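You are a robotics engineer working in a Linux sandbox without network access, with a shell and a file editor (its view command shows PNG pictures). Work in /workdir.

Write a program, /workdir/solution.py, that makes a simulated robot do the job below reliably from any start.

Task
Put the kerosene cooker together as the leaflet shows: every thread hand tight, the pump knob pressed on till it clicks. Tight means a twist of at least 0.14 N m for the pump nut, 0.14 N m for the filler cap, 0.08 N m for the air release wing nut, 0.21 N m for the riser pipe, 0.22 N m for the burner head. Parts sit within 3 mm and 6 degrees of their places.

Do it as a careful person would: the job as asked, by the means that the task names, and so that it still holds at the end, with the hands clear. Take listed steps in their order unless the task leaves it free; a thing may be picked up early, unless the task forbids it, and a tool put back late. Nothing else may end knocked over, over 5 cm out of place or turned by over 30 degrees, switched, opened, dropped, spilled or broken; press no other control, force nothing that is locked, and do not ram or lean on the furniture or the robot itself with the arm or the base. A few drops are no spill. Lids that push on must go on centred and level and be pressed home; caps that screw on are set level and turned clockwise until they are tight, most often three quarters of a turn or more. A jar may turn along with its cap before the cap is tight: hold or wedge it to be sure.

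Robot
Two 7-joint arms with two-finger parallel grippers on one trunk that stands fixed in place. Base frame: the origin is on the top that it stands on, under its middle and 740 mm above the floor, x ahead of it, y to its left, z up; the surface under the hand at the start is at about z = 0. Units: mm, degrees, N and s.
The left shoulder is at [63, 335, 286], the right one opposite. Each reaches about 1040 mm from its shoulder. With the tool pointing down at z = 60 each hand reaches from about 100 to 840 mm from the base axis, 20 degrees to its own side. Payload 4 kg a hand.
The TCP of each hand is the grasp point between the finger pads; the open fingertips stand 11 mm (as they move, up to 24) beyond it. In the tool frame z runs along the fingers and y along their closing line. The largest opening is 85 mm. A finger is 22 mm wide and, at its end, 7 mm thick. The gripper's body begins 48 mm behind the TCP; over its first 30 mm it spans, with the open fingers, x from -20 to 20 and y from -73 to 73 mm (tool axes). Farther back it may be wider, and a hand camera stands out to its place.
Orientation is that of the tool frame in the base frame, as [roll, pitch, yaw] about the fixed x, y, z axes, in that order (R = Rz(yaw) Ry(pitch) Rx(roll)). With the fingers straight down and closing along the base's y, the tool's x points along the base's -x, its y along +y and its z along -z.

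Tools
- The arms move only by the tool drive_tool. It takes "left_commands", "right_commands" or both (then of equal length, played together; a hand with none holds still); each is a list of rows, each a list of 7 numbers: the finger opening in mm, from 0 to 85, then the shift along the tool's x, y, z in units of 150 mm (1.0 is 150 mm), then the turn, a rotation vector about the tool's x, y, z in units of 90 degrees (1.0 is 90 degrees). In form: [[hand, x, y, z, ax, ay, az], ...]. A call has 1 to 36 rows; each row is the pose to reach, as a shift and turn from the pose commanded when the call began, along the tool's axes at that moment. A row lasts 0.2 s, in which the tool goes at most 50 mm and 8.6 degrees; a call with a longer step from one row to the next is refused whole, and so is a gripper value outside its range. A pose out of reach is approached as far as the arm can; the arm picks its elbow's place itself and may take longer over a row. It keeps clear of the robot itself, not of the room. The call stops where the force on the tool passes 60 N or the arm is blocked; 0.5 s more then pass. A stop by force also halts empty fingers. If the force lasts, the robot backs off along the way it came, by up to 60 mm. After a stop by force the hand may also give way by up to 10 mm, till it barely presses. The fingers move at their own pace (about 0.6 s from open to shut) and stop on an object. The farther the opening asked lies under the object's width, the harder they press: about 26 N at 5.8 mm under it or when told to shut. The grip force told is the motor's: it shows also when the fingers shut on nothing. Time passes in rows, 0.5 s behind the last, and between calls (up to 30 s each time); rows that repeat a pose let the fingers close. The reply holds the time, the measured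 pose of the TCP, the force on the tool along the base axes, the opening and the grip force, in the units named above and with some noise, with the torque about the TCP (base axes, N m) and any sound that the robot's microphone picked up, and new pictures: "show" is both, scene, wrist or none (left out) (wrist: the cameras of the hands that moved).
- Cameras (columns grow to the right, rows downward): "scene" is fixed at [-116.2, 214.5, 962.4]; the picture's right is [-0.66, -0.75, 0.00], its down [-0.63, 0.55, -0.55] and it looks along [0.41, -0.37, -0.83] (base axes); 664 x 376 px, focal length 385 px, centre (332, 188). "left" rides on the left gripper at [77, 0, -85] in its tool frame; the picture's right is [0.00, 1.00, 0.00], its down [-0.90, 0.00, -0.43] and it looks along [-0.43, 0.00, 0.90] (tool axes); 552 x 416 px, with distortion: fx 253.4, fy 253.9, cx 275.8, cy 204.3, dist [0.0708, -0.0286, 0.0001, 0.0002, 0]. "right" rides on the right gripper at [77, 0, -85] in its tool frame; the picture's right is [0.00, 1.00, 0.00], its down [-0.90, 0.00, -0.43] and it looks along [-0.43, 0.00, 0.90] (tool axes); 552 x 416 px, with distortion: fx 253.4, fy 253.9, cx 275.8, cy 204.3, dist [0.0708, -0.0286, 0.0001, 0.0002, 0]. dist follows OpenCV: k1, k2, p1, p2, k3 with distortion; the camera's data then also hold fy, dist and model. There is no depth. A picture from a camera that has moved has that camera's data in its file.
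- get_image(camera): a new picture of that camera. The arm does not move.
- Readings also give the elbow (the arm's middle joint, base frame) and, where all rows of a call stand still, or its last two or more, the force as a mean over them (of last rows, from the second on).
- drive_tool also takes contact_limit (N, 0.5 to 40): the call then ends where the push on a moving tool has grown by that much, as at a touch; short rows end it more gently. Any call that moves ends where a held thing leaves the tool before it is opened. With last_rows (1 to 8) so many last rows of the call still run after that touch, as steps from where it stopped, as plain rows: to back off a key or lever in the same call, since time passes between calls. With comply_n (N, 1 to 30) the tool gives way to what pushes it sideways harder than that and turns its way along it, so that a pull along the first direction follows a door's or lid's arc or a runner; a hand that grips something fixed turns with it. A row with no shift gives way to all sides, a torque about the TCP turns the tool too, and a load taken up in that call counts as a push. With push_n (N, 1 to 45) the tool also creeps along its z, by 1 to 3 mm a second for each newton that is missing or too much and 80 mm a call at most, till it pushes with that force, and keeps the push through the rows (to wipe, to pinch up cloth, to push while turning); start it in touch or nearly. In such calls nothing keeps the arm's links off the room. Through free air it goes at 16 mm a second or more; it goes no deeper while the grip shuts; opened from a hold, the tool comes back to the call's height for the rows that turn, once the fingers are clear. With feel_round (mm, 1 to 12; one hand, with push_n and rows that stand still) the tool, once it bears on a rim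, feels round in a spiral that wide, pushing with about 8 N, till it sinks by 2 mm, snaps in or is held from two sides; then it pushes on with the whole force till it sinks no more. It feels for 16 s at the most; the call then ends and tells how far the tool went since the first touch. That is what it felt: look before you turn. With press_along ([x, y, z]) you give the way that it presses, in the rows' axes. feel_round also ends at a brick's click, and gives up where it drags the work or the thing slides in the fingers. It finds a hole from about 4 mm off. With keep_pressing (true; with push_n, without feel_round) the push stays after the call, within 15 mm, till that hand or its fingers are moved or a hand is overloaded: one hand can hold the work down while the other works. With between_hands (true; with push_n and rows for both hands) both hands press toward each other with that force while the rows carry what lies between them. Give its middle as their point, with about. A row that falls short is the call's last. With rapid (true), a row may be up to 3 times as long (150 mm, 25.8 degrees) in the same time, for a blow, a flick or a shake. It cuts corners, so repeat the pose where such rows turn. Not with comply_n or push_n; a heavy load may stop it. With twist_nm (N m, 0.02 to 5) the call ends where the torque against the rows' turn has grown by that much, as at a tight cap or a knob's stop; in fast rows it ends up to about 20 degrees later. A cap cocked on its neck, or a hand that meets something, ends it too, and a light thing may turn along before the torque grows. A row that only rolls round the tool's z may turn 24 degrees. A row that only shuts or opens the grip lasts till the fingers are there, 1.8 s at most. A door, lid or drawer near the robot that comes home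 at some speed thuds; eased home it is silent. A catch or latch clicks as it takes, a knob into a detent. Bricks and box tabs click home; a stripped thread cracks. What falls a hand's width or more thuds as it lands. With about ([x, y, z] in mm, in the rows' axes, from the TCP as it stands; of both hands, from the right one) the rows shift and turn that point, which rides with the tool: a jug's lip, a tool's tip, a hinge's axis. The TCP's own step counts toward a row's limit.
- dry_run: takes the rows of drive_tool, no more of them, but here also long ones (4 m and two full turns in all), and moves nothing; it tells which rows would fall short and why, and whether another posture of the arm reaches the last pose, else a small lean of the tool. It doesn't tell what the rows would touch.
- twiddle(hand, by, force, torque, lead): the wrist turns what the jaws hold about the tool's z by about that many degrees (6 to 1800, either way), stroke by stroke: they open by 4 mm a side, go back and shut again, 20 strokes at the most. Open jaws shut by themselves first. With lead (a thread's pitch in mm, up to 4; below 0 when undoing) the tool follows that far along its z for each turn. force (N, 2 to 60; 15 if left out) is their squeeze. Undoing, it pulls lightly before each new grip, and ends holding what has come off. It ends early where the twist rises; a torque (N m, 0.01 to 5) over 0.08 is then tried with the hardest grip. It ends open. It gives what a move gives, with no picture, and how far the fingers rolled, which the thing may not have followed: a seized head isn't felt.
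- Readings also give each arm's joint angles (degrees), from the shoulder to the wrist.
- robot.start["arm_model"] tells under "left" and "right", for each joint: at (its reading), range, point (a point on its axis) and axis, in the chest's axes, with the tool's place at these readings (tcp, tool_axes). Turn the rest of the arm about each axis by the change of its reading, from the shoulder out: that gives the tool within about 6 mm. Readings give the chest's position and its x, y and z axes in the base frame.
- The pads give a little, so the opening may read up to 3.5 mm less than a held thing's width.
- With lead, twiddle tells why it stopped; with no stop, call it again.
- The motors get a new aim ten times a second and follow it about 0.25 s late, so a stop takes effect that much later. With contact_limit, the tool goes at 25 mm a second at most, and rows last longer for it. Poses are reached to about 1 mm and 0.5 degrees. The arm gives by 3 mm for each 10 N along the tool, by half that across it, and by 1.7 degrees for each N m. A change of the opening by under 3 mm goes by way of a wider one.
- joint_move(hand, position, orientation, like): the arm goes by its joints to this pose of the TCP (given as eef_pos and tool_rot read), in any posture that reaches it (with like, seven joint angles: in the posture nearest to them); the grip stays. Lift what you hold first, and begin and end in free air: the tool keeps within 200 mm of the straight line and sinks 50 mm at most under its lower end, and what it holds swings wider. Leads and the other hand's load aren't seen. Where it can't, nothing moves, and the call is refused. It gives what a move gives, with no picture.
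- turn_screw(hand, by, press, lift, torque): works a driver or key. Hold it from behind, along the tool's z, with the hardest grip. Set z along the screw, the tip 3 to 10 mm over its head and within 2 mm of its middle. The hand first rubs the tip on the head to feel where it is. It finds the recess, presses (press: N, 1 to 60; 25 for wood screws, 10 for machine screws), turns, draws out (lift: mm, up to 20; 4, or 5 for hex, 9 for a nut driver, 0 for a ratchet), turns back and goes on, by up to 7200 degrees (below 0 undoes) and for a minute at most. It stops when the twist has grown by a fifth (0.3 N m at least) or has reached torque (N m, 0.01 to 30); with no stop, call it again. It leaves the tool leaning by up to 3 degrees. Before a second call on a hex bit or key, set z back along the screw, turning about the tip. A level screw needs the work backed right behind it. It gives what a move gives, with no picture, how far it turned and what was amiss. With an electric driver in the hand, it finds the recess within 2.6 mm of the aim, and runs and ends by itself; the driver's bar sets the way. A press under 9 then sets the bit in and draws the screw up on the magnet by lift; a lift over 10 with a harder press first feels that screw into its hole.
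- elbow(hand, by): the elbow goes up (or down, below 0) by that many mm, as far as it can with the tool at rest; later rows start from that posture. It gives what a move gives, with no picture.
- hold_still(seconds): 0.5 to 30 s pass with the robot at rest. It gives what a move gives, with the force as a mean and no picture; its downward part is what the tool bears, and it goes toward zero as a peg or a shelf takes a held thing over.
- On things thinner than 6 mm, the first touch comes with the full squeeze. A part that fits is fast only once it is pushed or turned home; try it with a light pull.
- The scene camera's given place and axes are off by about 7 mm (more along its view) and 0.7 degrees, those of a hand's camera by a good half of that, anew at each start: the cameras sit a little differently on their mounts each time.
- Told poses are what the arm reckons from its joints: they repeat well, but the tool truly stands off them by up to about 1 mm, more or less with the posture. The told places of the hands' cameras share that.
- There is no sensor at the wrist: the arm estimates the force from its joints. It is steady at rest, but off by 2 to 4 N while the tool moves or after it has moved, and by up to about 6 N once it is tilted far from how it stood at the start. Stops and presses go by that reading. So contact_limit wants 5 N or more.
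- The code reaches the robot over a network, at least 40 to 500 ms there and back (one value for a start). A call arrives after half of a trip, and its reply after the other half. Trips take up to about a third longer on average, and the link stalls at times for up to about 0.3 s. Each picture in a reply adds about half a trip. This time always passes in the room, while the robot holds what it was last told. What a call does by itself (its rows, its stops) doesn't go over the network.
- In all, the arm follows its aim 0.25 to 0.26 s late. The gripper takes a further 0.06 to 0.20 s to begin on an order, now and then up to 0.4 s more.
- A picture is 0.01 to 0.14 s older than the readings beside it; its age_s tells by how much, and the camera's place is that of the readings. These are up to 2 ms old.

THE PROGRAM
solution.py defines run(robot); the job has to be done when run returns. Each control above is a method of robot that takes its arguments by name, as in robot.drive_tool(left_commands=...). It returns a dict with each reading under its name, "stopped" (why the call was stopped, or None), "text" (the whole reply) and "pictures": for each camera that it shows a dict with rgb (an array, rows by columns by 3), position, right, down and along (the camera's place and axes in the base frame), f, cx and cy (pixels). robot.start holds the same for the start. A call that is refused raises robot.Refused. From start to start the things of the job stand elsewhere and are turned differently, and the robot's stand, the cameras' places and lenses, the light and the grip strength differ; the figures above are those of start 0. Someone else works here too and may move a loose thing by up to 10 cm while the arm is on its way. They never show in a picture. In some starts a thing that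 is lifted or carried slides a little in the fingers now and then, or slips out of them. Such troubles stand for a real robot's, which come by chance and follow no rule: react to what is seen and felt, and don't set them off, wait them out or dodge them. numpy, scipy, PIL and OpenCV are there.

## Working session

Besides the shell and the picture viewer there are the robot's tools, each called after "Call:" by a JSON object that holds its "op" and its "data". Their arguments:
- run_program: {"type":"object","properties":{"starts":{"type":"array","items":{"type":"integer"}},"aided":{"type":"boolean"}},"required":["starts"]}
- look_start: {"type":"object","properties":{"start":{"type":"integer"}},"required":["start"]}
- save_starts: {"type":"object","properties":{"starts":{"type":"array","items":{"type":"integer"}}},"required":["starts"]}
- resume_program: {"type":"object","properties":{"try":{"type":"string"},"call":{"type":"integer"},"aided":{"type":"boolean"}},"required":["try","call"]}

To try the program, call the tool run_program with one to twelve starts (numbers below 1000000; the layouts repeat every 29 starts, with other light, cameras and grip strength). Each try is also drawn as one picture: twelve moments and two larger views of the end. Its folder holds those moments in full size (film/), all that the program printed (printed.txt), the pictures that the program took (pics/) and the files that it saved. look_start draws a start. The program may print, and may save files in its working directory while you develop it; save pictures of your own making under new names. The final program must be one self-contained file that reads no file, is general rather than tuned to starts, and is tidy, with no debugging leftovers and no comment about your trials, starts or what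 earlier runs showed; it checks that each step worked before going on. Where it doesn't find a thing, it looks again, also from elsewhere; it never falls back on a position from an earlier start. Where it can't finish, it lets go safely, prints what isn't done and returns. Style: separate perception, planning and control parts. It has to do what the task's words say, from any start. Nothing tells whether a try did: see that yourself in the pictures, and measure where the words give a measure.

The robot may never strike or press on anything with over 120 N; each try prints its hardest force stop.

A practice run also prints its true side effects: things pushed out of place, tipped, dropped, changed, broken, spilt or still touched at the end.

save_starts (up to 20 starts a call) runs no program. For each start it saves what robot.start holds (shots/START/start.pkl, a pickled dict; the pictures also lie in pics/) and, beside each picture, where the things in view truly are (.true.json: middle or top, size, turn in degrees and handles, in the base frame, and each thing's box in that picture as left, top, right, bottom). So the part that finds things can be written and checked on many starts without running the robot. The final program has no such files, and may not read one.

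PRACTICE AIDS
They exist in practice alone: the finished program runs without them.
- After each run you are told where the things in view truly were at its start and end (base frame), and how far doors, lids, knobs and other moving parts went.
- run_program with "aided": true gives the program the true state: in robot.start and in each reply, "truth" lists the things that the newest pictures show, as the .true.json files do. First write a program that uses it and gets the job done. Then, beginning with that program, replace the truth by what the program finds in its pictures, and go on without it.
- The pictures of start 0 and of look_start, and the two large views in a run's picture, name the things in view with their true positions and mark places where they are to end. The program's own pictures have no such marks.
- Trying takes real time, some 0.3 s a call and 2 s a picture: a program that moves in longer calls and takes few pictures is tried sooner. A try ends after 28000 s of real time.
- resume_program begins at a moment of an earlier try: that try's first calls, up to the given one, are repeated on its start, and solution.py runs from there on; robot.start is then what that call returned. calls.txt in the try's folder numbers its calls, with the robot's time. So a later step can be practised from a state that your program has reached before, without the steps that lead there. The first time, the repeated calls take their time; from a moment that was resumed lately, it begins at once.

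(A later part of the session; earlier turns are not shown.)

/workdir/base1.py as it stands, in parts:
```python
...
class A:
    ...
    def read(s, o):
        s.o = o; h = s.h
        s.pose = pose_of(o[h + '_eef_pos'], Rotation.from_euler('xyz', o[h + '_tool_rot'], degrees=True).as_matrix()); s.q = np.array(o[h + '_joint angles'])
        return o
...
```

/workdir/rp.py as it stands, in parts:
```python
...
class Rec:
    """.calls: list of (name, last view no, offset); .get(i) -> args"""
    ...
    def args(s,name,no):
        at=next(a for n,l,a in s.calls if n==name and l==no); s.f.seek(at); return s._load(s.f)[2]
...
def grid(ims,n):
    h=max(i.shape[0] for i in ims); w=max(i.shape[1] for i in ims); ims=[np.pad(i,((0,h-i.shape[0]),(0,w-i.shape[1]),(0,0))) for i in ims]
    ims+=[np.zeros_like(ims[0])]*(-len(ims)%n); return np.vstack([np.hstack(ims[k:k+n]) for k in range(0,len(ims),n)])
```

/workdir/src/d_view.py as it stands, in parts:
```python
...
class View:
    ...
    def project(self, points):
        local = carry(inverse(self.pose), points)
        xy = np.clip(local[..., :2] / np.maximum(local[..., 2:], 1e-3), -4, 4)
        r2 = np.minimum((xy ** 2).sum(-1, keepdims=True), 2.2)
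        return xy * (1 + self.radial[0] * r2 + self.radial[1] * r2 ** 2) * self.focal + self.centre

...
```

```bash
cd /workdir; ls runs | tail -12; cat runs/019_start1/log.txt | cut -c1-220 | head -150
```

```text
018_start3
018_start4
018_start9
019_start0
019_start1
019_start16
019_start21
019_start25
019_start3
019_start4
019_start7
019_start9
   0.0 #0 pid 8028 /workdir/runs/019_start1 19:14:46
  24.2 #13   went left [275.6 136.  315. ] 1 tres 0.0 [ 44.  -2.   3. 107.   0.  75.   0.]
  28.4 #16   went left [395.6 151.6 315. ] 1 tres 0.0 [28. 10.  0. 94. -0. 76.  0.]
  37.9 #18   went left [554.6  67.1 315. ] 1 tres 0.0 [ 26.  36.  -4.  54.   2.  90. 148.]
  51.3 #20   went left [ 220.8 -111.7  315. ] 1 tres 0.0 [ 70.  22.   1.  77.  -0.  81. -79.]
  61.4 #22   went left [428.8 238.1 315. ] 1 tres 0.0 [13. 10. -1. 94.  0. 76. 80.]
  62.2 #23   large tank q0.49 n1829 [ 347.4 -131.2   56.5] t0.0 7.3s
  78.7 #24   went left [  -5.3 -135.4  315. ] 1 tres 0.0 [ 96.  22.  -2.  77.   1.  81. -80.]
  84.7 #26   went left [357.1  33.  335. ] 1 tres 0.0 [45. 15.  0. 84.  0. 81.  0.]
  95.7 #27   went right [ 620.1 -330.   315. ] 1 tres 0.0 [ -2.  36.  -4.  55.   2.  89. 149.]
 102.6 #30   went right [ 222.3 -570.4  315. ] 1 tres 0.0 [-49.  -2.   7. 107.   0.  75.  80.]
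 107.8 #32   went right [ 603.5 -194.5  315. ] 1 tres 0.0 [14. 36.  0. 55. -0. 90. 80.]
 112.5 #34   went left [465.8 438.7 335. ] 1 tres 0.0 [-14.  15.   1.  84.  -0.  81.   0.]
 125.0 #35   went right [109.2 137.4 315. ] 1 tres 0.0 [  85.   22.    2.   77.   -0.   81. -149.]
 132.1 #38   went right [ 516.1 -443.7  315. ] 2 tres 0.0 [-12.  22.   3.  77.  -1.  81. -79.]
 138.1 #40   went left [603.5 194.5 315. ] 1 tres 0.0 [ 15.  36.   2.  55.  -1.  90. -79.]
 138.9 #41   large rts board q0.79 n1201 [ 328.  -425.9    4. ] t0.0 1.2s
 138.9 #41   large od holder q0.52 n995 [158.3  77.9  20. ] t0.0 1.3s
 138.9 #41   rods ['p plunger q0.28 n140 [187.7 -23.1  46. ] t0.8', 'ooker leg q0.33 n198 [172.4  26.2 105.5] t0.1', 'ooker leg q0.42 n299 [157.   77.6 105.5] t0.3', 'ooker leg q0.47 n107 [142.7 128.2 105.5] t0.3', 'ooke
 138.9 #41   large n support q0.45 n2864 [392.3 139.6  11. ] t0.0 1.8s
 147.4 #42   went left [ 347.4 -131.2  175. ] 1 tres 0.0 [  58.   38.    0.   77.   -0.   65. -120.]
 155.3 #44   went left [ 347.4 -131.2  175. ] 1 tres 0.0 [57. 38. -1. 77.  1. 65. -1.]
 163.3 #46   went left [ 347.4 -131.2  175. ] 1 tres 0.0 [ 56.  38.  -3.  77.   2.  65. 119.]
 171.8 #48   went left [319.9 180.  335. ] 1 tres 0.0 [ 36.  -2.   6. 103.  -0.  78.   1.]
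 174.8 #49   went right [ 347.4 -130.   175. ] 1 tres 0.0 [  35.   16.    0.  116.    0.   49. -120.]
 182.7 #51   went right [ 347.4 -130.   175. ] 1 tres 0.0 [ 34.  16.  -1. 116.   1.  49.  -1.]
 190.7 #53   went right [ 347.4 -130.   175. ] 1 tres 0.0 [ 34.  16.  -1. 115.   1.  49. 120.]
 191.6 #54   large rts board q0.75 n1201 [ 327.9 -425.4    4. ] t0.0 1.1s
 191.6 #54   large od holder q0.58 n996 [155.6  77.8  20. ] t0.0 1.3s
 191.6 #54   rods ['p plunger q0.33 n149 [184.4 -22.9  46. ] t0.5', 'ooker leg q0.33 n198 [168.8  28.1 105.5] t0.5', 'ooker leg q0.46 n298 [155.5  76.8 105.6] t0.7', 'ooker leg q0.46 n107 [142.4 127.6 105.5] t0.2', 'ooke
 191.6 #54   large n support q0.52 n2686 [391.6 141.   11. ] t0.0 1.6s
 191.6 #54   small 35.8s 
      urner cap q0.78 n177 [ 314.  -624.    14.5] t0.0 
      iser pipe q0.74 n337 [ 523.1 -483.9   31.5] t0.0 
      pump knob q0.72 n188 [ 434.1 -622.1   12.5] t0.0 
      rner head q0.70 n539 [ 539.2 -302.5   26.2] t0.0 
      re washer q0.62 n158 [ 217.8 -337.9   17.6] t0.0 
      iller cap q0.61 n234 [  79.7 -173.7    8.6] t0.0 
      ming dish q0.60 n568 [ 420.9 -296.7   14.4] t0.0 
      pump nut q0.56 n131 [ 201.3 -573.1   15.5] t0.0 
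      urner cap q0.55 n148 [ 276.9 -385.9   18.5] t0.0 
       wing nut q0.46 n209 [ 169.8 -146.3   14. ] t0.0
 191.6 #54 == fibre washer cpu 62 mem 309 19:21:20
 191.6 #54   plan ('L', np.float64(2.9), 'lean 0', None) 0.7s
 230.8 #57   went right [ 137.7 -619.8  335. ] 2 tres 0.0 [-59.  -2.  16. 103.   0.  79.  -0.]
 235.6 #58   went left [ 217.8 -337.9  157.9] 1 tres 0.0 [ 77.  63.   2.  30.  -2.  88. -76.]
 236.5 #59   find_again v24 re washer q0.52 n70 [ 218.1 -337.1   17.6] t0.0 moved [0.3 0.8 0. ] [([219.0, -337.0, 18.0], 0)] 0.1s
 239.0 #61   find_again v25 re washer q0.61 n170 [ 218.9 -337.4   17.7] t0.0 moved [ 0.8 -0.2  0. ] [([219.0, -337.0, 18.0], 0)] 0.2s
 241.8 #62   probe 10 False left 0.6 part  [-0.8, -1.3, 0.1]
 244.9 #64   lifted 24.8 35.7 [-0.4  0.  21.8]
 251.9 #66   went left [ 346.9 -130.9  140.8] 2 tres 0.0 [57. 40. -2. 80.  2. 60. -8.]
 252.8 #67   find_in_hand v26 q0.54 n96 d[-0.1 -0.  -0.1] r[ 0. -0.  0.] at [ 346.  -130.5  120.3] [([347.0, -131.0, 120.0], 1)] 0.3s
 252.8 #67   find_cooker v26 q0.53 n596 d[0.7 0.5 0.1] at [ 347.3 -130.1    0.1] 8.4 [([348.0, -130.0, 57.0], 0, 8.0)] 0.1s
 255.4 #69   find_in_hand v27 q0.55 n97 d[0. 0. 0.] r[ 0.  0. -0.] at [ 347.7 -130.5  103.7] [([348.0, -131.0, 103.0], 0)] 0.3s
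 255.4 #69   find_cooker v27 q0.49 n574 d[0.4 0.2 0.1] at [ 347.7 -129.9    0.2] 8.4 [([348.0, -130.0, 57.0], 0, 8.0)] 0.1s
 258.8 #71   probe 6 True left 7.2 part [ 348.2 -129.7   88.4] [-0.5, 0.5, 2.2]
 262.2 #74   find_cooker v28 q0.55 n583 d[-0.4 -0.  -0.2] at [ 347.3 -129.9    0. ] 8.4 [([348.0, -130.0, 57.0], 0, 8.0)] 0.1s
 262.2 #74   find_on_cooker v28 re washer q0.55 n86 [ 347.9 -129.8   87.5] t0.2 d[ 0.6  0.1 -0. ] [([348.0, -130.0, 88.0], 0)] 0.1s
 262.2 #74 == pump plunger cpu 65 mem 310 19:22:51
 262.2 #74   plan ('L', np.float64(1.0), 'lean 0', None) 0.6s
 266.9 #76   went left [185.7 -22.9 208.2] 1 tres 0.0 [ 70.  16.  -0. 108.  -0.  56. -40.]
 267.8 #77   find_again v29 p plunger q0.54 n46 [184.5 -22.3  46. ] t1.1 moved [ 0.1  0.7 -0. ] [([186.0, -22.0, 46.0], 0)] 0.1s
 270.2 #79   find_again v30 p plunger q0.41 n102 [184.7 -22.1  46. ] t1.0 moved [ 0.2  0.2 -0. ] [([186.0, -22.0, 46.0], 0)] 0.1s
 273.0 #80   probe 10 False left 0.4 part  [-0.7, -0.9, 0.4]
 277.5 #82   lifted 5.6 33.9 [-0.6 -0.  81.9]
 280.6 #83   went left [ 401.  -122.5  219.9] 1 tres 0.0 [52. 39. -1. 67.  0. 74. -2.]
 281.5 #84   find_in_hand v31 q0.55 n77 d[ 0.1 -0.1 -2.6] r[0. 0. 0.] at [ 400.7 -122.3  180.5] [([401.0, -123.0, 178.0], 0)] 0.2s
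 281.5 #84   find_cooker v31 q0.57 n529 d[ 0.1 -0.2  0.1] at [ 347.4 -130.2    0.1] 8.5 [([348.0, -130.0, 57.0], 0, 8.0)] 0.1s
 284.1 #86   find_in_hand v32 q0.53 n75 d[ 0.1 -0.1  0.1] r[0. 0. 0.] at [ 401.1 -122.4  160.7] [([401.0, -123.0, 158.0], 0)] 0.3s
 284.1 #86   find_cooker v32 q0.57 n533 d[-0.   0.1 -0. ] at [ 347.3 -130.1    0.1] 8.4 [([348.0, -130.0, 57.0], 0, 8.0)] 0.1s
 290.3 #88   probe 6 True left 7.8 part [ 400.9 -121.5   80.7] [-0.9, 0.4, 1.8]
 293.9 #91   find_cooker v33 q0.56 n533 d[ 0.1 -0.   0. ] at [ 347.4 -130.1    0.1] 8.6 [([348.0, -130.0, 57.0], 0, 8.0)] 0.1s
 293.9 #91   find_on_cooker v33 p plunger q0.35 n74 [ 400.6 -121.9  118.1] t0.3 d[-0.2 -0.1  0.1] [([401.0, -122.0, 118.0], 0)] 0.1s
 293.9 #91 == air release wing nut cpu 68 mem 310 19:23:54
 293.9 #91   plan ('L', np.float64(2.0), 'lean 0', None) 0.4s
 302.7 #94   went left [ 169.8 -146.3  158.1] 2 tres 0.0 [ 77.  32.   1.  91.  -0.  56. -82.]
 303.6 #95   find_again v34  wing nut q0.14 n79 [ 178.  -141.1   14. ] t0.0 moved [ 8.2  5.3 -0. ] [([171.0, -146.0, 14.0], 0)] 0.3s
 303.6 #95 SETBACK it isn't where it was seen [ 169.8 -146.3   14. ] confirm<take
 303.6 #95 SEARCH air release wing nut [ 169.8 -146.3   14. ]
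 317.1 #96   went left [190.1 -27.1 315. ] 1 tres 0.0 [ 66.  10.  -5.  94.   1.  76. 149.]
 321.1 #99   went left [272.6  15.  315. ] 1 tres 0.0 [ 56.  10.   0.  94.  -0.  76. 151.]
 322.0 #100   small 1.2s 
       wing nut q0.43 n70 [ 192.9 -299.4   13. ] t99.9
 327.9 #101   went left [ 90.4  41.6 315. ] 1 tres 0.0 [ 72.  -2. -12. 107.  -0.  75.  81.]
 338.0 #103   went left [159.3  57.5 315. ] 1 tres 0.0 [ 58.  -2. -11. 107.  -0.  75. -80.]
 338.8 #104   small 1.8s 
       wing nut q0.39 n140 [ 191.9 -300.    13.1] t100.1
 343.9 #105   went right [ 423.8 -540.   335. ] 1 tres 0.0 [-30.  15.   0.  84.   0.  81.   0.]
 348.3 #106   went left [ 109.2 -137.4  315. ] 1 tres 0.0 [  83.   22.   -2.   77.    1.   81. -150.]
 351.3 #108   went left [ 251.6 -196.2  315. ] 1 tres 0.0 [  70.   36.    1.   55.   -1.   90. -149.]
 354.7 #110   went right [ 357.1 -627.   335. ] 1 tres 0.0 [-40.  15.   7.  84.  -2.  81.   2.]
 370.6 #111   went left [ 220.8 -111.7  315. ] 1 tres 0.0 [ 69.  22.  -1.  77.   0.  81. 150.]
 376.1 #113   went left [ 109.2 -137.4  315. ] 1 tres 0.0 [83. 22. -2. 77.  1. 81. 79.]
 381.6 #115   went left [ 251.6 -196.2  315. ] 1 tres 0.0 [ 68.  36.  -5.  54.   3.  90. 149.]
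 382.5 #116   small 9.6s 
       wing nut q0.40 n81 [ 282.8 -379.6   14.6] t100.0
 395.7 #117   went left [603.5 194.5 315. ] 1 tres 0.0 [ 14.  36.   1.  55.  -0.  90. 150.]
 398.4 #119   went left [554.6  67.1 315. ] 1 tres 0.0 [ 26.  36.  -5.  55.   3.  90. 149.]
 407.8 #121   went right [ 516.1 -443.7  315. ] 1 tres 0.0 [-14.  22.  -0.  77.   0.  81. 150.]
 410.9 #123   went right [ 620.1 -330.   315. ] 1 tres 0.0 [ -1.  36.  -2.  54.   1.  90. 149.]
 415.4 #125   went right [ 222.3 -570.4  315. ] 1 tres 0.0 [-52.  -2.   5. 107.  -0.  75. 150.]
 418.7 #127   went right [ 395.6 -508.4  315. ] 1 tres 0.0 [-30.  10.  -3.  94.   0.  76. 150.]
 428.1 #129   went left [319.9 480.  335. ] 1 tres 0.0 [-23.  -1.   7. 103.   0.  78.   0.]
 445.0 #131   went right [251.6 196.2 315. ] 2 tres 0.0 [  71.   36.    2.   55.   -2.   89. -149.]
 462.0 #133   went right [ 603.5 -194.5  315. ] 1 tres 0.0 [ 13.  36.  -2.  55.   1.  89. 149.]
 469.2 #136   went right [  90.4 -618.4  315. ] 2 tres 0.0 [-75.  -2.   9. 107.   0.  75. 150.]
 475.3 #138   went left [440.1 330.  315. ] 1 tres 0.0 [ -3.  10.  -3.  94.   1.  76. -80.]
 478.0 #140   went left [530.1 330.  315. ] 1 tres 0.0 [  0.  22.   1.  77.   0.  81. -80.]
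 481.4 #142   went left [341.5 400.2 315. ] 1 tres 0.0 [ -8.  -2.   6. 107.   0.  75. -80.]
 486.3 #144   went right [ 603.5 -465.5  315. ] 1 tres 0.0 [-16.  36.  -3.  54.   2.  90. 149.]
 487.2 #145 SETBACK the right arm has no free way None travel<view_from<explore<search<recover
 487.2 #145 SETBACK the right arm has no free way None travel<view_from<explore<search<recover
 487.2 #145 SETBACK the right arm has no free way None travel<view_from<explore<search<recover
 487.2 #145 SETBACK the right arm has no free way None travel<view_from<explore<search<recover
 497.0 #147   went right [  19.7 -617.2  315. ] 2 tres 0.0 [-89.  -2.   9. 107.   0.  75. 150.]
 497.9 #148   small 13.6s 
       wing nut q0.40 n81 [ 282.9 -379.9   14.3] t100.1
 520.2 #149   went right [ 282.9 -379.9  144.3] 1 tres 0.0 [-16.   6.  -3. 138.   1.  37.  -0.]
 521.1 #150   find_again v58  wing nut q0.16 n77 [ 290.7 -383.3   22. ] t0.0 moved [ 7.8 -3.4  7.7] [([171.0, -146.0, 14.0], 0)] 0.4s
 521.1 #150   small 14.4s 
       wing nut q0.39 n153 [ 217.6 -342.6   14.2] t102.1
 540.4 #151   went right [  60.1 -630.   335. ] 1 tres 0.0 [-79.  -1.  11. 103.   0.  79.  -0.]
 546.4 #153   went left [ 217.6 -342.6  144.2] 2 tres 0.0 [76. 64. -3. 30.  3. 87. -1.]
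 547.2 #154   find_again v59  wing nut q0.27 n80 [ 220.9 -327.5   14.2] t104.1 moved [ 3.3 15.1  0. ] [([171.0, -146.0, 14.0], 0)] 0.4s
 547.2 #154   small 14.7s 
       wing nut q0.38 n179 [ 171.1 -145.8   14. ] t0.0
 566.7 #155   went left [319.9 180.  335. ] 1 tres 0.0 [ 36.  -2.   7. 103.   0.  78.   0.]
 574.5 #157   went right [ 171.1 -145.8  144. ] 2 tres 0.0 [ 53.   4.  -6. 139.   1.  37.  -1.]
 575.3 #158   find_again v60  wing nut q0.41 n71 [ 170.9 -146.3   14. ] t0.0 moved [-0.2 -0.5 -0. ] [([171.0, -146.0, 14.0], 0)] 0.4s
 575.3 #158   plan ('L', np.float64(2.0), 'lean 0', None) 0.5s
 584.0 #161   went right [ 357.1 -627.   335. ] 2 tres 0.0 [-44.  15.   2.  84.  -1.  81.   1.]
 589.1 #162   went left [ 170.9 -146.3  158.1] 1 tres 0.0 [ 77.  33.   1.  91.  -0.  57. -82.]
 590.0 #163   find_again v61  wing nut q0.14 n80 [ 177.9 -141.1   14. ] t0.0 moved [7.  5.2 0. ] [([171.0, -146.0, 14.0], 0)] 0.3s
 590.0 #163 SETBACK it isn't where it was seen [ 170.9 -146.3   14. ] confirm<take
 590.0 #163 SEARCH air release wing nut [ 170.9 -146.3   14. ]
 593.2 #164   went left [ 220.8 -111.7  315. ] 1 tres 0.0 [ 70.  22.   0.  77.   0.  81. -80.]
 608.2 #167   went left [272.6  15.  315. ] 1 tres 0.0 [ 54.  10.  -3.  93.   1.  76. 149.]
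 609.1 #168   small 1.5s 
       wing nut q0.32 n73 [ 292.6 -299.9   13.3] t101.9
 623.4 #169   went left [190.1 -27.1 315. ] 1 tres 0.0 [ 70.  10.  -0.  94.   0.  76. -80.]
 633.4 #171   went left [ 90.4  41.6 315. ] 1 tres 0.0 [ 69.  -1. -14. 106.  -0.  75.  81.]
 634.3 #172   small 2.5s 
       wing nut q0.33 n143 [ 292.6 -299.3   13.4] t100.2
 649.6 #173   went left [ 109.2 -137.4  315. ] 1 tres 0.0 [  84.   22.    1.   77.   -0.   81. -150.]
 666.6 #175   went left [ 220.8 -111.7  315. ] 1 tres 0.0 [ 70.  22.  -0.  77.   0.  81. 150.]
 683.7 #177   went left [ 251.6 -196.2  315. ] 1 tres 0.0 [  71.   36.    2.   55.   -1.   89. -149.]
 693.2 #179   went left [ 109.2 -137.4  315. ] 1 tres 0.0 [82. 22. -2. 77.  1. 81. -1.]
 694.0 #180   small 7.5s 
       wing nut q0.44 n169 [ 170.4 -145.5   14. ] t0.0
 705.0 #181   went left [319.9 180.  335. ] 1 tres 0.0 [ 37.  -2.   7. 103.   0.  78.   0.]
```

```bash
cd /workdir; cat pre.py; cat ed.py; cat plib.py; ls runs/019_start1
```

```text
for _f in ['a_head','b_shapes','c_hand','c_kinds','d_view','e_calib','e_find','f_kin','g_room','i_route','j_survey','k_grasp','l_arm','m_bench','n_job']: exec(open(f'src/{_f}.py').read())
exec(open('dev.py').read())
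np.set_printoptions(precision=2,suppress=True,linewidth=170)
def load(run):
    S=pickle.load(open(f'runs/{run}/shots.pkl','rb')); lenses={}; out=[]
    for s in S:
        p=dict(s['picture'])
        if p['rgb'].ndim<3: p['rgb']=cv2.imdecode(p['rgb'],1)
        lens=lenses.setdefault(s['side'],Lens(s['mount']))
        v=View(p,lens,s['tool'],s['width']).mask_fingers(); v.tag=s['tag']; v.side=s['side']; v.truth=s['truth']; out.append(v)
    for h,l in lenses.items(): l.learn_table([v for v in out if v.side==h and v.tag=='first'] or [v for v in out if v.side==h])
    return out
def show_map(a,shape=Room.SHAPE,top=320):
    im=cv2.applyColorMap(np.clip(a.reshape(shape)/top*255,0,255).astype(np.uint8),cv2.COLORMAP_TURBO)
    return cv2.resize(im[::-1,::-1],None,fx=2,fy=2,interpolation=cv2.INTER_NEAREST)

KINDS={k.name:k for k in globals().copy().values() if isinstance(k,Kind)}; KINDS['cooker tank']=TANK
def truths(vs):
    T={}
    for v in vs:
        for t in v.truth or []:
            if t['name'] in KINDS: T[(t['name'],tuple(t['centre']))]=t
    return list(T.values())
def verdict(th,T):
    if th is None: return 'NONE'
    c=[t for t in T if KINDS[t['name']] is th.kind]
    if not c: return f'{th.kind.name[:9]} q{th.quality:.2f} ?'
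    t=min(c,key=lambda t:flat_distance(t['centre'],th.middle)); d=np.linalg.norm(th.middle-t['centre']); dt=tilt_of(th.pose)-t['tilt']
    dy=wrapped(heading(th.pose[:3,0])-t['yaw']+(90 if th.kind is BOARD else 0),th.kind.period) if th.kind.period else 0
    return f"{th.kind.name[-9:]} q{th.quality:.2f} d{d:.0f}"+(f' TILT{tilt_of(th.pose):.0f}/{t["tilt"]}' if t['tilt'] or abs(dt)>3 else '')+(f' yaw{dy:.0f}' if abs(dy)>1.5 else '')
def load_cal(r):
    al=load(r); sc,m=pickle.load(open(f'runs/{r}/large.pkl','rb'))
    for v in al: v.lens.mount=m[v.side]
    return al,[Thing(KINDS[n],p) for n,p in sc]
def sub(path, old, new, count=1):
    path='/workdir/src/'+path+'.py'; s=open(path).read()
    assert old in s, (path, old)
    open(path,'w').write(s.replace(old,new,count))
def between(path, a, b, new):
    path='/workdir/src/'+path+'.py'; s=open(path).read()
    i=s.index(a); j=s.index(b,i) if b else len(s)
    open(path,'w').write(s[:i]+new+s[j:])
exec(open('pre.py').read())
def linkages(k):
    s=pickle.load(open(f'shots/{k}/start.pkl','rb'))
    return [Linkage(s['arm_model'][h],np.array(s['chest position'])) for h in('left','right')], s['pictures']['scene']['position']
def play(room,L,tank,things):
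    pl=Planner(room,L); last=None; out=[]
    for step in STEPS:
        t0=time.time(); c=[t for t in things if t.kind is step.kind]
        if not c: out.append(step.kind.name[-6:]+' -'); room.add(Thing(step.kind,tank.pose@step.place)); continue
        th=min(c,key=lambda t:flat_distance(t.middle,tank.middle)); things.remove(th); s=step.kind.name[-6:]; may=tilt_of(th.pose)+10
        for _ in range(4):
            p=pl.choose(th,step,tank.pose,may,last)
            if p is None: s+=' NONE'; break
            last=p.linkage; lean=tilt_of(p.grip.pose@turn(X,180))*np.sign(-p.grip.pose[0,2])
            s+=f" {'LR'[L.index(last)]}{p.cost:.1f}"+(f'^{lean:.0f}' if abs(lean)>1 else '')
            if p.spot is None:
                if step.thread: room.refresh(without=th); s+=' w%d'%pl.seating(last,p.grip,step,tank.pose)[2]
                break
            room.remove(th); th=Thing(th.kind,p.spot); room.add(th); may=tilt_of(p.spot)-45; s+=f'>({p.spot[0,3]:.0f},{p.spot[1,3]:.0f},t{tilt_of(p.spot):.0f})'
        room.remove(th); room.add(Thing(step.kind,tank.pose@step.place))
        if time.time()-t0>8: s+=' %.0fs'%(time.time()-t0)
        out.append(s)
    return ' | '.join(out)
def scene(k):
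    r=f'016_start{k}'; al,_=load_cal(r); L,mast=linkages(k); room=Room([l.foot for l in L])
    for v in al:
        if v.tag in('first','survey','tank'): room.carve(v)
    things=[Thing(KINDS[n],p,q) for n,p,q in pickle.load(open(f'runs/{r}/all.pkl','rb'))]; room.add(*things)
    return room,L,things
def tank_of(k):
    for f in sorted(glob.glob(f'shots/{k}/pics/*.true.json')):
        J=json.load(open(f)); T=J if isinstance(J,list) else J['things']
        for t in T:
            if t['name']=='cooker tank': return shift(*t['centre'][:2])@turn(Z,t['yaw'])
calls.txt
film
film.png
log.txt
pics
printed.txt
rec.pkl
solution.py
```

```bash
cd /workdir; sed -n 1,200p rp.py | tail -8; cat > q1.py <<'E'
exec(open('rp.py').read())
R=Rec('019_start1')
ims=[]
for no in (34,60):
    views,thing,sc=R.args('find_again',no)
    v=views[-1]; im=np.uint8(np.clip(v.rgb,0,255)).copy(); 
    c=v.project(np.array([171,-146,14.]))
    print(c, v.width)
    ims.append(im[...,::-1])
    x,y=map(int,c); crop=im[max(0,y-60):y+60,max(0,x-80):x+80]
    ims.append(cv2.resize(crop,None,fx=3.4,fy=3.4,interpolation=cv2.INTER_CUBIC)[...,::-1])
cv2.imwrite('tmp/a.png',grid(ims,2))
E
python q1.py
```

```text
    def job(s,k):
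        import io; return s._load(io.BytesIO(s.states[k][3]))
def true_near(v,kind,p):
    c=[t for t in v.truth or [] if t['name']==kind.name]
    return min(c,key=lambda t:np.linalg.norm(np.array(t['centre'])-p),default=None)
def grid(ims,n):
    h=max(i.shape[0] for i in ims); w=max(i.shape[1] for i in ims); ims=[np.pad(i,((0,h-i.shape[0]),(0,w-i.shape[1]),(0,0))) for i in ims]
    ims+=[np.zeros_like(ims[0])]*(-len(ims)%n); return np.vstack([np.hstack(ims[k:k+n]) for k in range(0,len(ims),n)])
[275.4  169.11] 18.7
[282.04 172.18] 85.1
```

View /workdir/tmp/a.png

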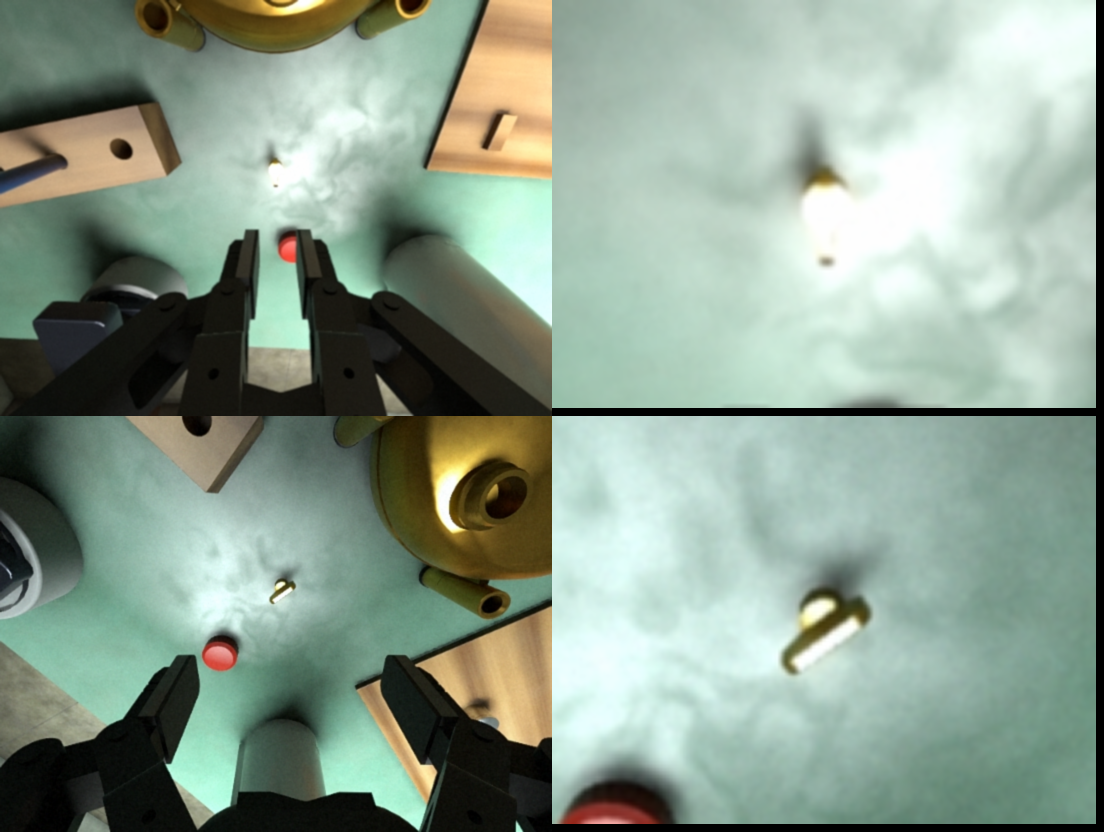

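```bash
cd /workdir; awk '/== inner/{f=1} f' runs/019_start7/log.txt | grep -v '  went' | cut -c1-220 | head -90
```

```text
 945.8 #350 == inner burner cap cpu 95 mem 356 19:44:21
 945.8 #350   plan ('L', np.float64(11.5), 'lean 50', (array([ 270., -100.,    0.]), 0)) 3.6s
 956.3 #353   find_again v67 urner cap q0.26 n60 [438.9 246.4  14. ] t91.0 moved [-16.3  -7.7   0.4] [([106.0, -575.0, 13.0], 90)] 0.3s
 956.3 #353 SETBACK it isn't where it was seen [455.2 254.1  13.5] confirm<take
 956.3 #353 SEARCH inner burner cap [455.2 254.1  13.5]
 972.4 #358   small 1.1s 
      urner cap q0.45 n95 [454.3 264.1  13.4] t91.1
 991.0 #362   small 2.4s 
      urner cap q0.52 n228 [453.9 239.4  13.4] t80.8
 999.6 #364   find_again v72 urner cap q0.38 n95 [449.3 245.1  13.6] t87.9 moved [-4.6  5.7  0.2] [([106.0, -575.0, 13.0], 90)] 0.2s
1045.8 #372   small 7.3s 
      urner cap q0.40 n175 [701.4 387.5  13.4] t78.4
1184.4 #409   small 11.4s 
      urner cap q0.43 n201 [ 541.4 -438.6   13.4] t84.0
1202.0 #411   find_again v91 urner cap q0.55 n111 [ 557.7 -438.2   13.5] t89.7 moved [16.3  0.4  0.1] [([106.0, -575.0, 13.0], 90)] 0.3s
1202.0 #411   plan ('R', np.float64(12.4), 'lean 122', (array([ 494.8, -499.1,   13.5]), 90)) 3.6s
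1214.2 #415   find_again v92 urner cap q0.27 n98 [ 544.9 -426.    13.4] t90.0 moved [-12.8  12.2  -0. ] [([106.0, -575.0, 13.0], 90)] 0.3s
1214.2 #415 SETBACK it isn't where it was seen [ 557.7 -438.2   13.5] confirm<take
1214.2 #415 SEARCH inner burner cap [ 557.7 -438.2   13.5]
1230.9 #420   small 1.1s 
      urner cap q0.43 n97 [ 538.8 -426.3   13.5] t92.3
1251.7 #424   small 3.6s 
      urner cap q0.38 n188 [ 538.8 -426.1   13.7] t92.2
1267.2 #430   small 5.5s 
      urner cap q0.39 n188 [ 542.1 -437.5   13.2] t88.6
1444.6 #469   small 6.8s 
      urner cap q0.46 n160 [453.2 200.4  14.8] t90.0
1464.1 #472   find_again v114 urner cap q0.46 n68 [453.2 208.5  13.6] t88.8 moved [-0.   8.  -1.2] [([106.0, -575.0, 13.0], 90)] 0.2s
1464.1 #472   plan ('L', np.float64(10.5), 'lean 50', (array([ 270., -100.,    0.]), 0)) 3.6s
1474.4 #475   find_again v115 urner cap q0.31 n93 [460.4 210.9  10.5] t180.0 moved [ 7.2  2.5 -3.1] [([106.0, -575.0, 13.0], 90)] 0.2s
1474.4 #475 SETBACK it isn't where it was seen [453.2 208.5  13.6] confirm<take
1474.4 #475 SEARCH inner burner cap [453.2 208.5  13.6]
1508.3 #482   small 0.9s 
      urner cap q0.52 n102 [447.1 362.8  13.7] t85.1
1508.3 #482   plan ('L', np.float64(11.9), 'lean 90', (array([279.1, -94.8,  13.5]), 90)) 2.6s
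1525.5 #486   find_again v118 urner cap q0.33 n102 [455.8 376.3  13.7] t90.5 moved [ 8.7 13.6 -0. ] [([106.0, -575.0, 13.0], 90)] 0.2s
1525.5 #486 SETBACK it isn't where it was seen [447.1 362.8  13.7] confirm<take
1525.5 #486 SEARCH inner burner cap [447.1 362.8  13.7]
1541.5 #492   small 1.9s 
      urner cap q0.35 n91 [303.1 268.2  13. ] t88.5
1570.7 #496   small 4.3s 
      urner cap q0.43 n187 [552.  457.6  13.8] t92.1
1610.1 #504   small 4.4s 
      urner cap q0.42 n186 [449.9 203.9  13.2] t87.1
1620.7 #506   find_again v127 urner cap q0.43 n104 [452.3 198.9  13.5] t86.6 moved [ 2.4 -5.   0.3] [([106.0, -575.0, 13.0], 90)] 0.3s
1620.7 #506   plan ('R', np.float64(11.3), 'lean 50', (array([ 270., -100.,    0.]), 0)) 3.6s
1635.7 #510   find_again v128 urner cap q0.23 n93 [468.6 210.3  13.7] t85.2 moved [16.3 11.4  0.2] [([106.0, -575.0, 13.0], 90)] 0.2s
1635.7 #510 SETBACK it isn't where it was seen [452.3 198.9  13.5] confirm<take
1635.7 #510 SEARCH inner burner cap [452.3 198.9  13.5]
1649.5 #515   small 1.0s 
      urner cap q0.39 n113 [449.  199.5  13.6] t91.0
1681.3 #519   small 1.9s 
      urner cap q0.43 n147 [450.4 210.3  10.4] t0.0
1696.4 #522   find_again v133 urner cap q0.44 n107 [452.7 199.2  13.4] t86.1 moved [  2.3 -11.1   3. ] [([106.0, -575.0, 13.0], 90)] 0.3s
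1696.4 #522   plan ('L', np.float64(11.3), 'lean 75', (array([ 260.9, -105.2,   13.5]), 90)) 3.7s
1704.7 #525   find_again v134 urner cap q0.43 n105 [454.9 208.2  13.5] t86.7 moved [2.2 9.  0.1] [([106.0, -575.0, 13.0], 90)] 0.2s
1704.7 #525   plan ('R', np.float64(10.9), 'lean 50', (array([ 270., -100.,    0.]), 0)) 3.9s
1719.7 #529   find_again v135 urner cap q0.29 n92 [454.4 201.4  13.4] t91.9 moved [-0.5 -6.7 -0.1] [([106.0, -575.0, 13.0], 90)] 0.3s
1719.7 #529 SETBACK it isn't where it was seen [454.9 208.2  13.5] confirm<take
1719.7 #529 SEARCH inner burner cap [454.9 208.2  13.5]
1744.8 #534   small 1.0s 
      urner cap q0.45 n104 [447.1 356.   13.6] t85.6
1768.7 #538   small 2.0s 
      urner cap q0.39 n214 [451.2 208.   13.4] t93.5
1812.5 #548   small 7.0s 
      urner cap q0.39 n176 [711.  -43.4  13.7] t85.0
1944.6 #586   small 8.4s 
      urner cap q0.40 n207 [453.8 199.   12.9] t92.4
1957.0 #588   find_again v158 urner cap q0.46 n68 [453.2 208.3  12.8] t90.4 moved [-0.6  9.3 -0.1] [([106.0, -575.0, 13.0], 90)] 0.3s
1957.0 #588   plan ('L', np.float64(11.0), 'lean 75', (array([279.1, -94.8,  13.5]), 90)) 3.1s
1965.4 #591   find_again v159 urner cap q0.34 n93 [437.9 209.1  13.6] t86.6 moved [-15.3   0.9   0.9] [([106.0, -575.0, 13.0], 90)] 0.3s
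1965.4 #591 SETBACK it isn't where it was seen [453.2 208.3  12.8] confirm<take
1965.4 #591 SEARCH inner burner cap [453.2 208.3  12.8]
1992.6 #597   small 0.7s 
      urner cap q0.45 n104 [447.3 356.   13.6] t86.0
2016.0 #601   small 2.0s 
      urner cap q0.43 n147 [450.  210.2  10.5] t0.0
2028.4 #605   find_again v164 urner cap q0.39 n107 [450.8 211.3  13.4] t91.4 moved [0.8 1.  3. ] [([106.0, -575.0, 13.0], 90)] 0.3s
2068.2 #615   small 3.3s 
      urner cap q0.40 n177 [711.5 -43.4  13.8] t85.3
2200.1 #653   small 10.6s 
      urner cap q0.38 n151 [ 109.1 -569.2   10.5] t0.0
2220.3 #655   find_again v183 urner cap q0.64 n112 [ 104.9 -574.9   13.4] t84.7 moved [-4.1 -5.7  2.9] [([106.0, -575.0, 13.0], 90)] 0.3s
2220.3 #655   plan ('R', np.float64(11.6), 'lean 75', (array([  40.5, -640. ,   13.5]), 90)) 1.6s
2230.4 #658   find_again v184 urner cap q0.54 n68 [ 105.2 -575.4   13.3] t87.6 moved [ 0.3 -0.5 -0.1] [([106.0, -575.0, 13.0], 90)] 0.3s
2233.3 #660   find_again v185 urner cap q0.65 n158 [ 105.4 -575.3   13.6] t90.4 moved [0.3 0.1 0.3] [([106.0, -575.0, 13.0], 90)] 0.5s
2236.8 #661   probe 10 False left 0.9 part  [-1.5, -1.0, 0.7]
2240.2 #663   lifted 26.9 38.3 [-8.5  0.  20.3]
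2242.5 #665   find_in_hand v186 q0.77 n57 d[0.2 0.  0.1] r[-0.  0. -0.] at [  30.7 -640.5   58.5] [([31.0, -640.0, 58.0], 90)] 0.2s
2246.1 #667   probe 6 True left 5.8 part [  39.6 -639.9   13.6] [1.1, -1.4, 1.9]
```

```bash
cd /workdir; awk '/== inner/{f=1} /== outer/{f=0} f' runs/019_start4/log.txt | grep -v '  went' | cut -c1-200 | head -70
```

```text
1199.9 #475 == inner burner cap cpu 147 mem 376 19:50:12
1199.9 #475   plan ('R', np.float64(2.6), 'lean 0', None) 0.4s
1212.1 #479   find_again v91 urner cap q0.54 n110 [ 369.3 -391.6   18.4] t180.0 moved [ 0.8 -0.1 -0.1] [([370.0, -392.0, 19.0], 0)] 0.3s
1212.1 #479   plan ('L', np.float64(14.8), 'lean 122', (array([590. , 290.5,  13.5]), 90)) 11.4s
1236.3 #484   find_again v92 urner cap q0.45 n64 [ 369.6 -392.2   18.4] t0.0 moved [ 0.3 -0.6  0. ] [([370.0, -392.0, 19.0], 0)] 0.2s
1236.3 #484   plan ('R', np.float64(3.1), 'lean 0', None) 0.5s
1248.4 #488   find_again v93 urner cap q0.53 n110 [ 369.3 -391.3   18.4] t180.0 moved [-0.3  0.9  0. ] [([370.0, -392.0, 19.0], 0)] 0.3s
1248.4 #488   plan ('L', np.float64(14.8), 'lean 122', (array([590. , 290.5,  13.5]), 90)) 9.8s
1269.7 #492   find_again v94 urner cap q0.48 n64 [ 369.7 -392.1   18.4] t0.0 moved [ 0.4 -0.8  0. ] [([370.0, -392.0, 19.0], 0)] 0.2s
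1269.7 #492 SETBACK the pictures of it don't agree None take
1269.7 #492   plan ('R', np.float64(3.1), 'lean 0', None) 0.5s
1281.8 #496   find_again v95 urner cap q0.54 n110 [ 369.5 -391.4   18.4] t180.0 moved [-0.2  0.7 -0. ] [([370.0, -392.0, 19.0], 0)] 0.3s
1281.8 #496   plan ('L', np.float64(14.8), 'lean 122', (array([590. , 290.5,  13.5]), 90)) 11.1s
1304.3 #500   find_again v96 urner cap q0.47 n64 [ 369.3 -392.3   18.4] t0.0 moved [-0.2 -0.9 -0. ] [([370.0, -392.0, 19.0], 0)] 0.2s
1304.3 #500   plan ('R', np.float64(3.1), 'lean 0', None) 0.5s
1316.2 #504   find_again v97 urner cap q0.54 n110 [ 369.4 -391.5   18.4] t180.0 moved [0.1 0.9 0. ] [([370.0, -392.0, 19.0], 0)] 0.3s
1316.2 #504   plan ('L', np.float64(14.8), 'lean 122', (array([590. , 290.5,  13.5]), 90)) 9.1s
1336.8 #508   find_again v98 urner cap q0.46 n64 [ 369.4 -392.2   18.4] t0.0 moved [ 0.  -0.7  0. ] [([370.0, -392.0, 19.0], 0)] 0.2s
1336.8 #508 SETBACK the pictures of it don't agree None take
1336.8 #508   plan ('R', np.float64(3.1), 'lean 0', None) 0.5s
1348.6 #512   find_again v99 urner cap q0.52 n110 [ 369.6 -391.4   18.4] t180.0 moved [ 0.3  0.7 -0. ] [([370.0, -392.0, 19.0], 0)] 0.2s
1348.6 #512   plan ('L', np.float64(14.7), 'lean 122', (array([590. , 290.5,  13.5]), 90)) 9.3s
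1369.3 #516   find_again v100 urner cap q0.46 n64 [ 369.5 -392.2   18.4] t0.0 moved [-0.2 -0.7 -0. ] [([370.0, -392.0, 19.0], 0)] 0.2s
1369.3 #516   plan ('R', np.float64(3.1), 'lean 0', None) 0.5s
1381.4 #520   find_again v101 urner cap q0.52 n110 [ 369.4 -391.5   18.4] t180.0 moved [-0.1  0.7  0. ] [([370.0, -392.0, 19.0], 0)] 0.2s
1381.4 #520   plan ('L', np.float64(14.7), 'lean 122', (array([590. , 290.5,  13.5]), 90)) 9.8s
1402.7 #524   find_again v102 urner cap q0.44 n64 [ 369.5 -392.2   18.4] t0.0 moved [ 0.2 -0.7  0. ] [([370.0, -392.0, 19.0], 0)] 0.2s
1402.7 #524 SETBACK the pictures of it don't agree None take
1402.7 #524   plan ('R', np.float64(3.1), 'lean 0', None) 0.5s
1414.5 #528   find_again v103 urner cap q0.53 n108 [ 369.5 -391.3   18.4] t180.0 moved [-0.   0.9 -0. ] [([370.0, -392.0, 19.0], 0)] 0.3s
1414.5 #528   plan ('L', np.float64(14.8), 'lean 122', (array([590. , 290.5,  13.5]), 90)) 8.9s
1434.8 #532   find_again v104 urner cap q0.47 n64 [ 369.7 -392.5   18.5] t0.0 moved [ 0.2 -1.2  0. ] [([370.0, -392.0, 19.0], 0)] 0.2s
1434.8 #532   plan ('R', np.float64(3.1), 'lean 0', None) 0.5s
1446.7 #536   find_again v105 urner cap q0.31 n67 [ 375.9 -391.1   18.5] t0.0 moved [6.2 1.5 0. ] [([370.0, -392.0, 19.0], 0)] 0.2s
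1446.7 #536 SETBACK it isn't where it was seen [ 369.7 -392.5   18.5] confirm<take
1446.7 #536 SEARCH inner burner cap [ 369.7 -392.5   18.5]
1471.0 #541   small 0.6s 
      urner cap q0.49 n76 [ 369.8 -391.2   18.5] t0.0
1494.2 #545   small 1.5s 
      urner cap q0.50 n147 [ 370.1 -391.    18.5] t0.0
1499.5 #547   find_again v110 urner cap q0.54 n115 [ 369.3 -391.4   18.4] t180.0 moved [-0.8 -0.4 -0.1] [([370.0, -392.0, 19.0], 0)] 0.3s
1499.5 #547   plan ('L', np.float64(14.8), 'lean 122', (array([590. , 290.5,  13.5]), 90)) 9.1s
1520.2 #551   find_again v111 urner cap q0.46 n64 [ 369.5 -392.1   18.4] t0.0 moved [ 0.2 -0.7  0. ] [([370.0, -392.0, 19.0], 0)] 0.2s
1520.2 #551   plan ('R', np.float64(3.1), 'lean 0', None) 0.5s
1532.6 #555   find_again v112 urner cap q0.53 n110 [ 369.3 -391.4   18.4] t180.0 moved [-0.2  0.7  0. ] [([370.0, -392.0, 19.0], 0)] 0.3s
1532.6 #555   plan ('L', np.float64(14.8), 'lean 122', (array([590. , 290.5,  13.5]), 90)) 10.5s
1554.6 #559   find_again v113 urner cap q0.48 n64 [ 369.5 -392.2   18.4] t0.0 moved [ 0.2 -0.8  0. ] [([370.0, -392.0, 19.0], 0)] 0.2s
1554.6 #559   plan ('R', np.float64(3.1), 'lean 0', None) 0.6s
1566.7 #563   find_again v114 urner cap q0.53 n110 [ 369.1 -391.4   18.4] t180.0 moved [-0.4  0.8 -0. ] [([370.0, -392.0, 19.0], 0)] 0.3s
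1566.7 #563 SETBACK the pictures of it don't agree None take
1566.7 #563   plan ('L', np.float64(14.8), 'lean 122', (array([590. , 290.5,  13.5]), 90)) 11.3s
1589.5 #567   find_again v115 urner cap q0.44 n64 [ 369.5 -392.2   18.4] t0.0 moved [ 0.4 -0.8  0. ] [([370.0, -392.0, 19.0], 0)] 0.3s
1589.5 #567   plan ('R', np.float64(3.1), 'lean 0', None) 0.6s
1601.6 #571   find_again v116 urner cap q0.53 n110 [ 369.1 -391.4   18.4] t180.0 moved [-0.4  0.8 -0. ] [([370.0, -392.0, 19.0], 0)] 0.3s
1601.6 #571   plan ('L', np.float64(14.8), 'lean 122', (array([590. , 290.5,  13.5]), 90)) 10.3s
1623.4 #575   find_again v117 urner cap q0.46 n64 [ 369.4 -392.2   18.4] t0.0 moved [ 0.3 -0.8  0. ] [([370.0, -392.0, 19.0], 0)] 0.3s
1623.4 #575   plan ('R', np.float64(3.1), 'lean 0', None) 0.6s
1635.5 #579   find_again v118 urner cap q0.52 n110 [ 369.4 -391.4   18.4] t180.0 moved [ 0.   0.8 -0. ] [([370.0, -392.0, 19.0], 0)] 0.3s
1635.5 #579 SETBACK the pictures of it don't agree None take
1635.5 #579   plan ('L', np.float64(14.7), 'lean 122', (array([590. , 290.5,  13.5]), 90)) 11.6s
1658.7 #583   find_again v119 urner cap q0.46 n64 [ 369.6 -392.    18.5] t0.0 moved [ 0.2 -0.6  0. ] [([370.0, -392.0, 19.0], 0)] 0.3s
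1658.7 #583   plan ('R', np.float64(3.1), 'lean 0', None) 0.6s
1670.8 #587   find_again v120 urner cap q0.55 n110 [ 369.1 -391.4   18.4] t180.0 moved [-0.5  0.6 -0. ] [([370.0, -392.0, 19.0], 0)] 0.3s
1670.8 #587   plan ('L', np.float64(14.8), 'lean 122', (array([590. , 290.5,  13.5]), 90)) 10.3s
1692.6 #591   find_again v121 urner cap q0.45 n64 [ 369.5 -392.2   18.5] t0.0 moved [ 0.4 -0.8  0. ] [([370.0, -392.0, 19.0], 0)] 0.3s
1692.6 #591   plan ('R', np.float64(3.1), 'lean 0', None) 0.5s
1704.7 #595   find_again v122 urner cap q0.52 n110 [ 369.  -391.5   18.4] t180.0 moved [-0.5  0.7 -0. ] [([370.0, -392.0, 19.0], 0)] 0.3s
1704.7 #595 SETBACK the pictures of it don't agree None take
1704.7 #595   plan ('L', np.float64(14.8), 'lean 122', (array([590. , 290.5,  13.5]), 90)) 12.0s
1728.2 #599   find_again v123 urner cap q0.46 n64 [ 369.6 -392.1   18.4] t0.0 moved [ 0.6 -0.6  0. ] [([370.0, -392.0, 19.0], 0)] 0.3s
```

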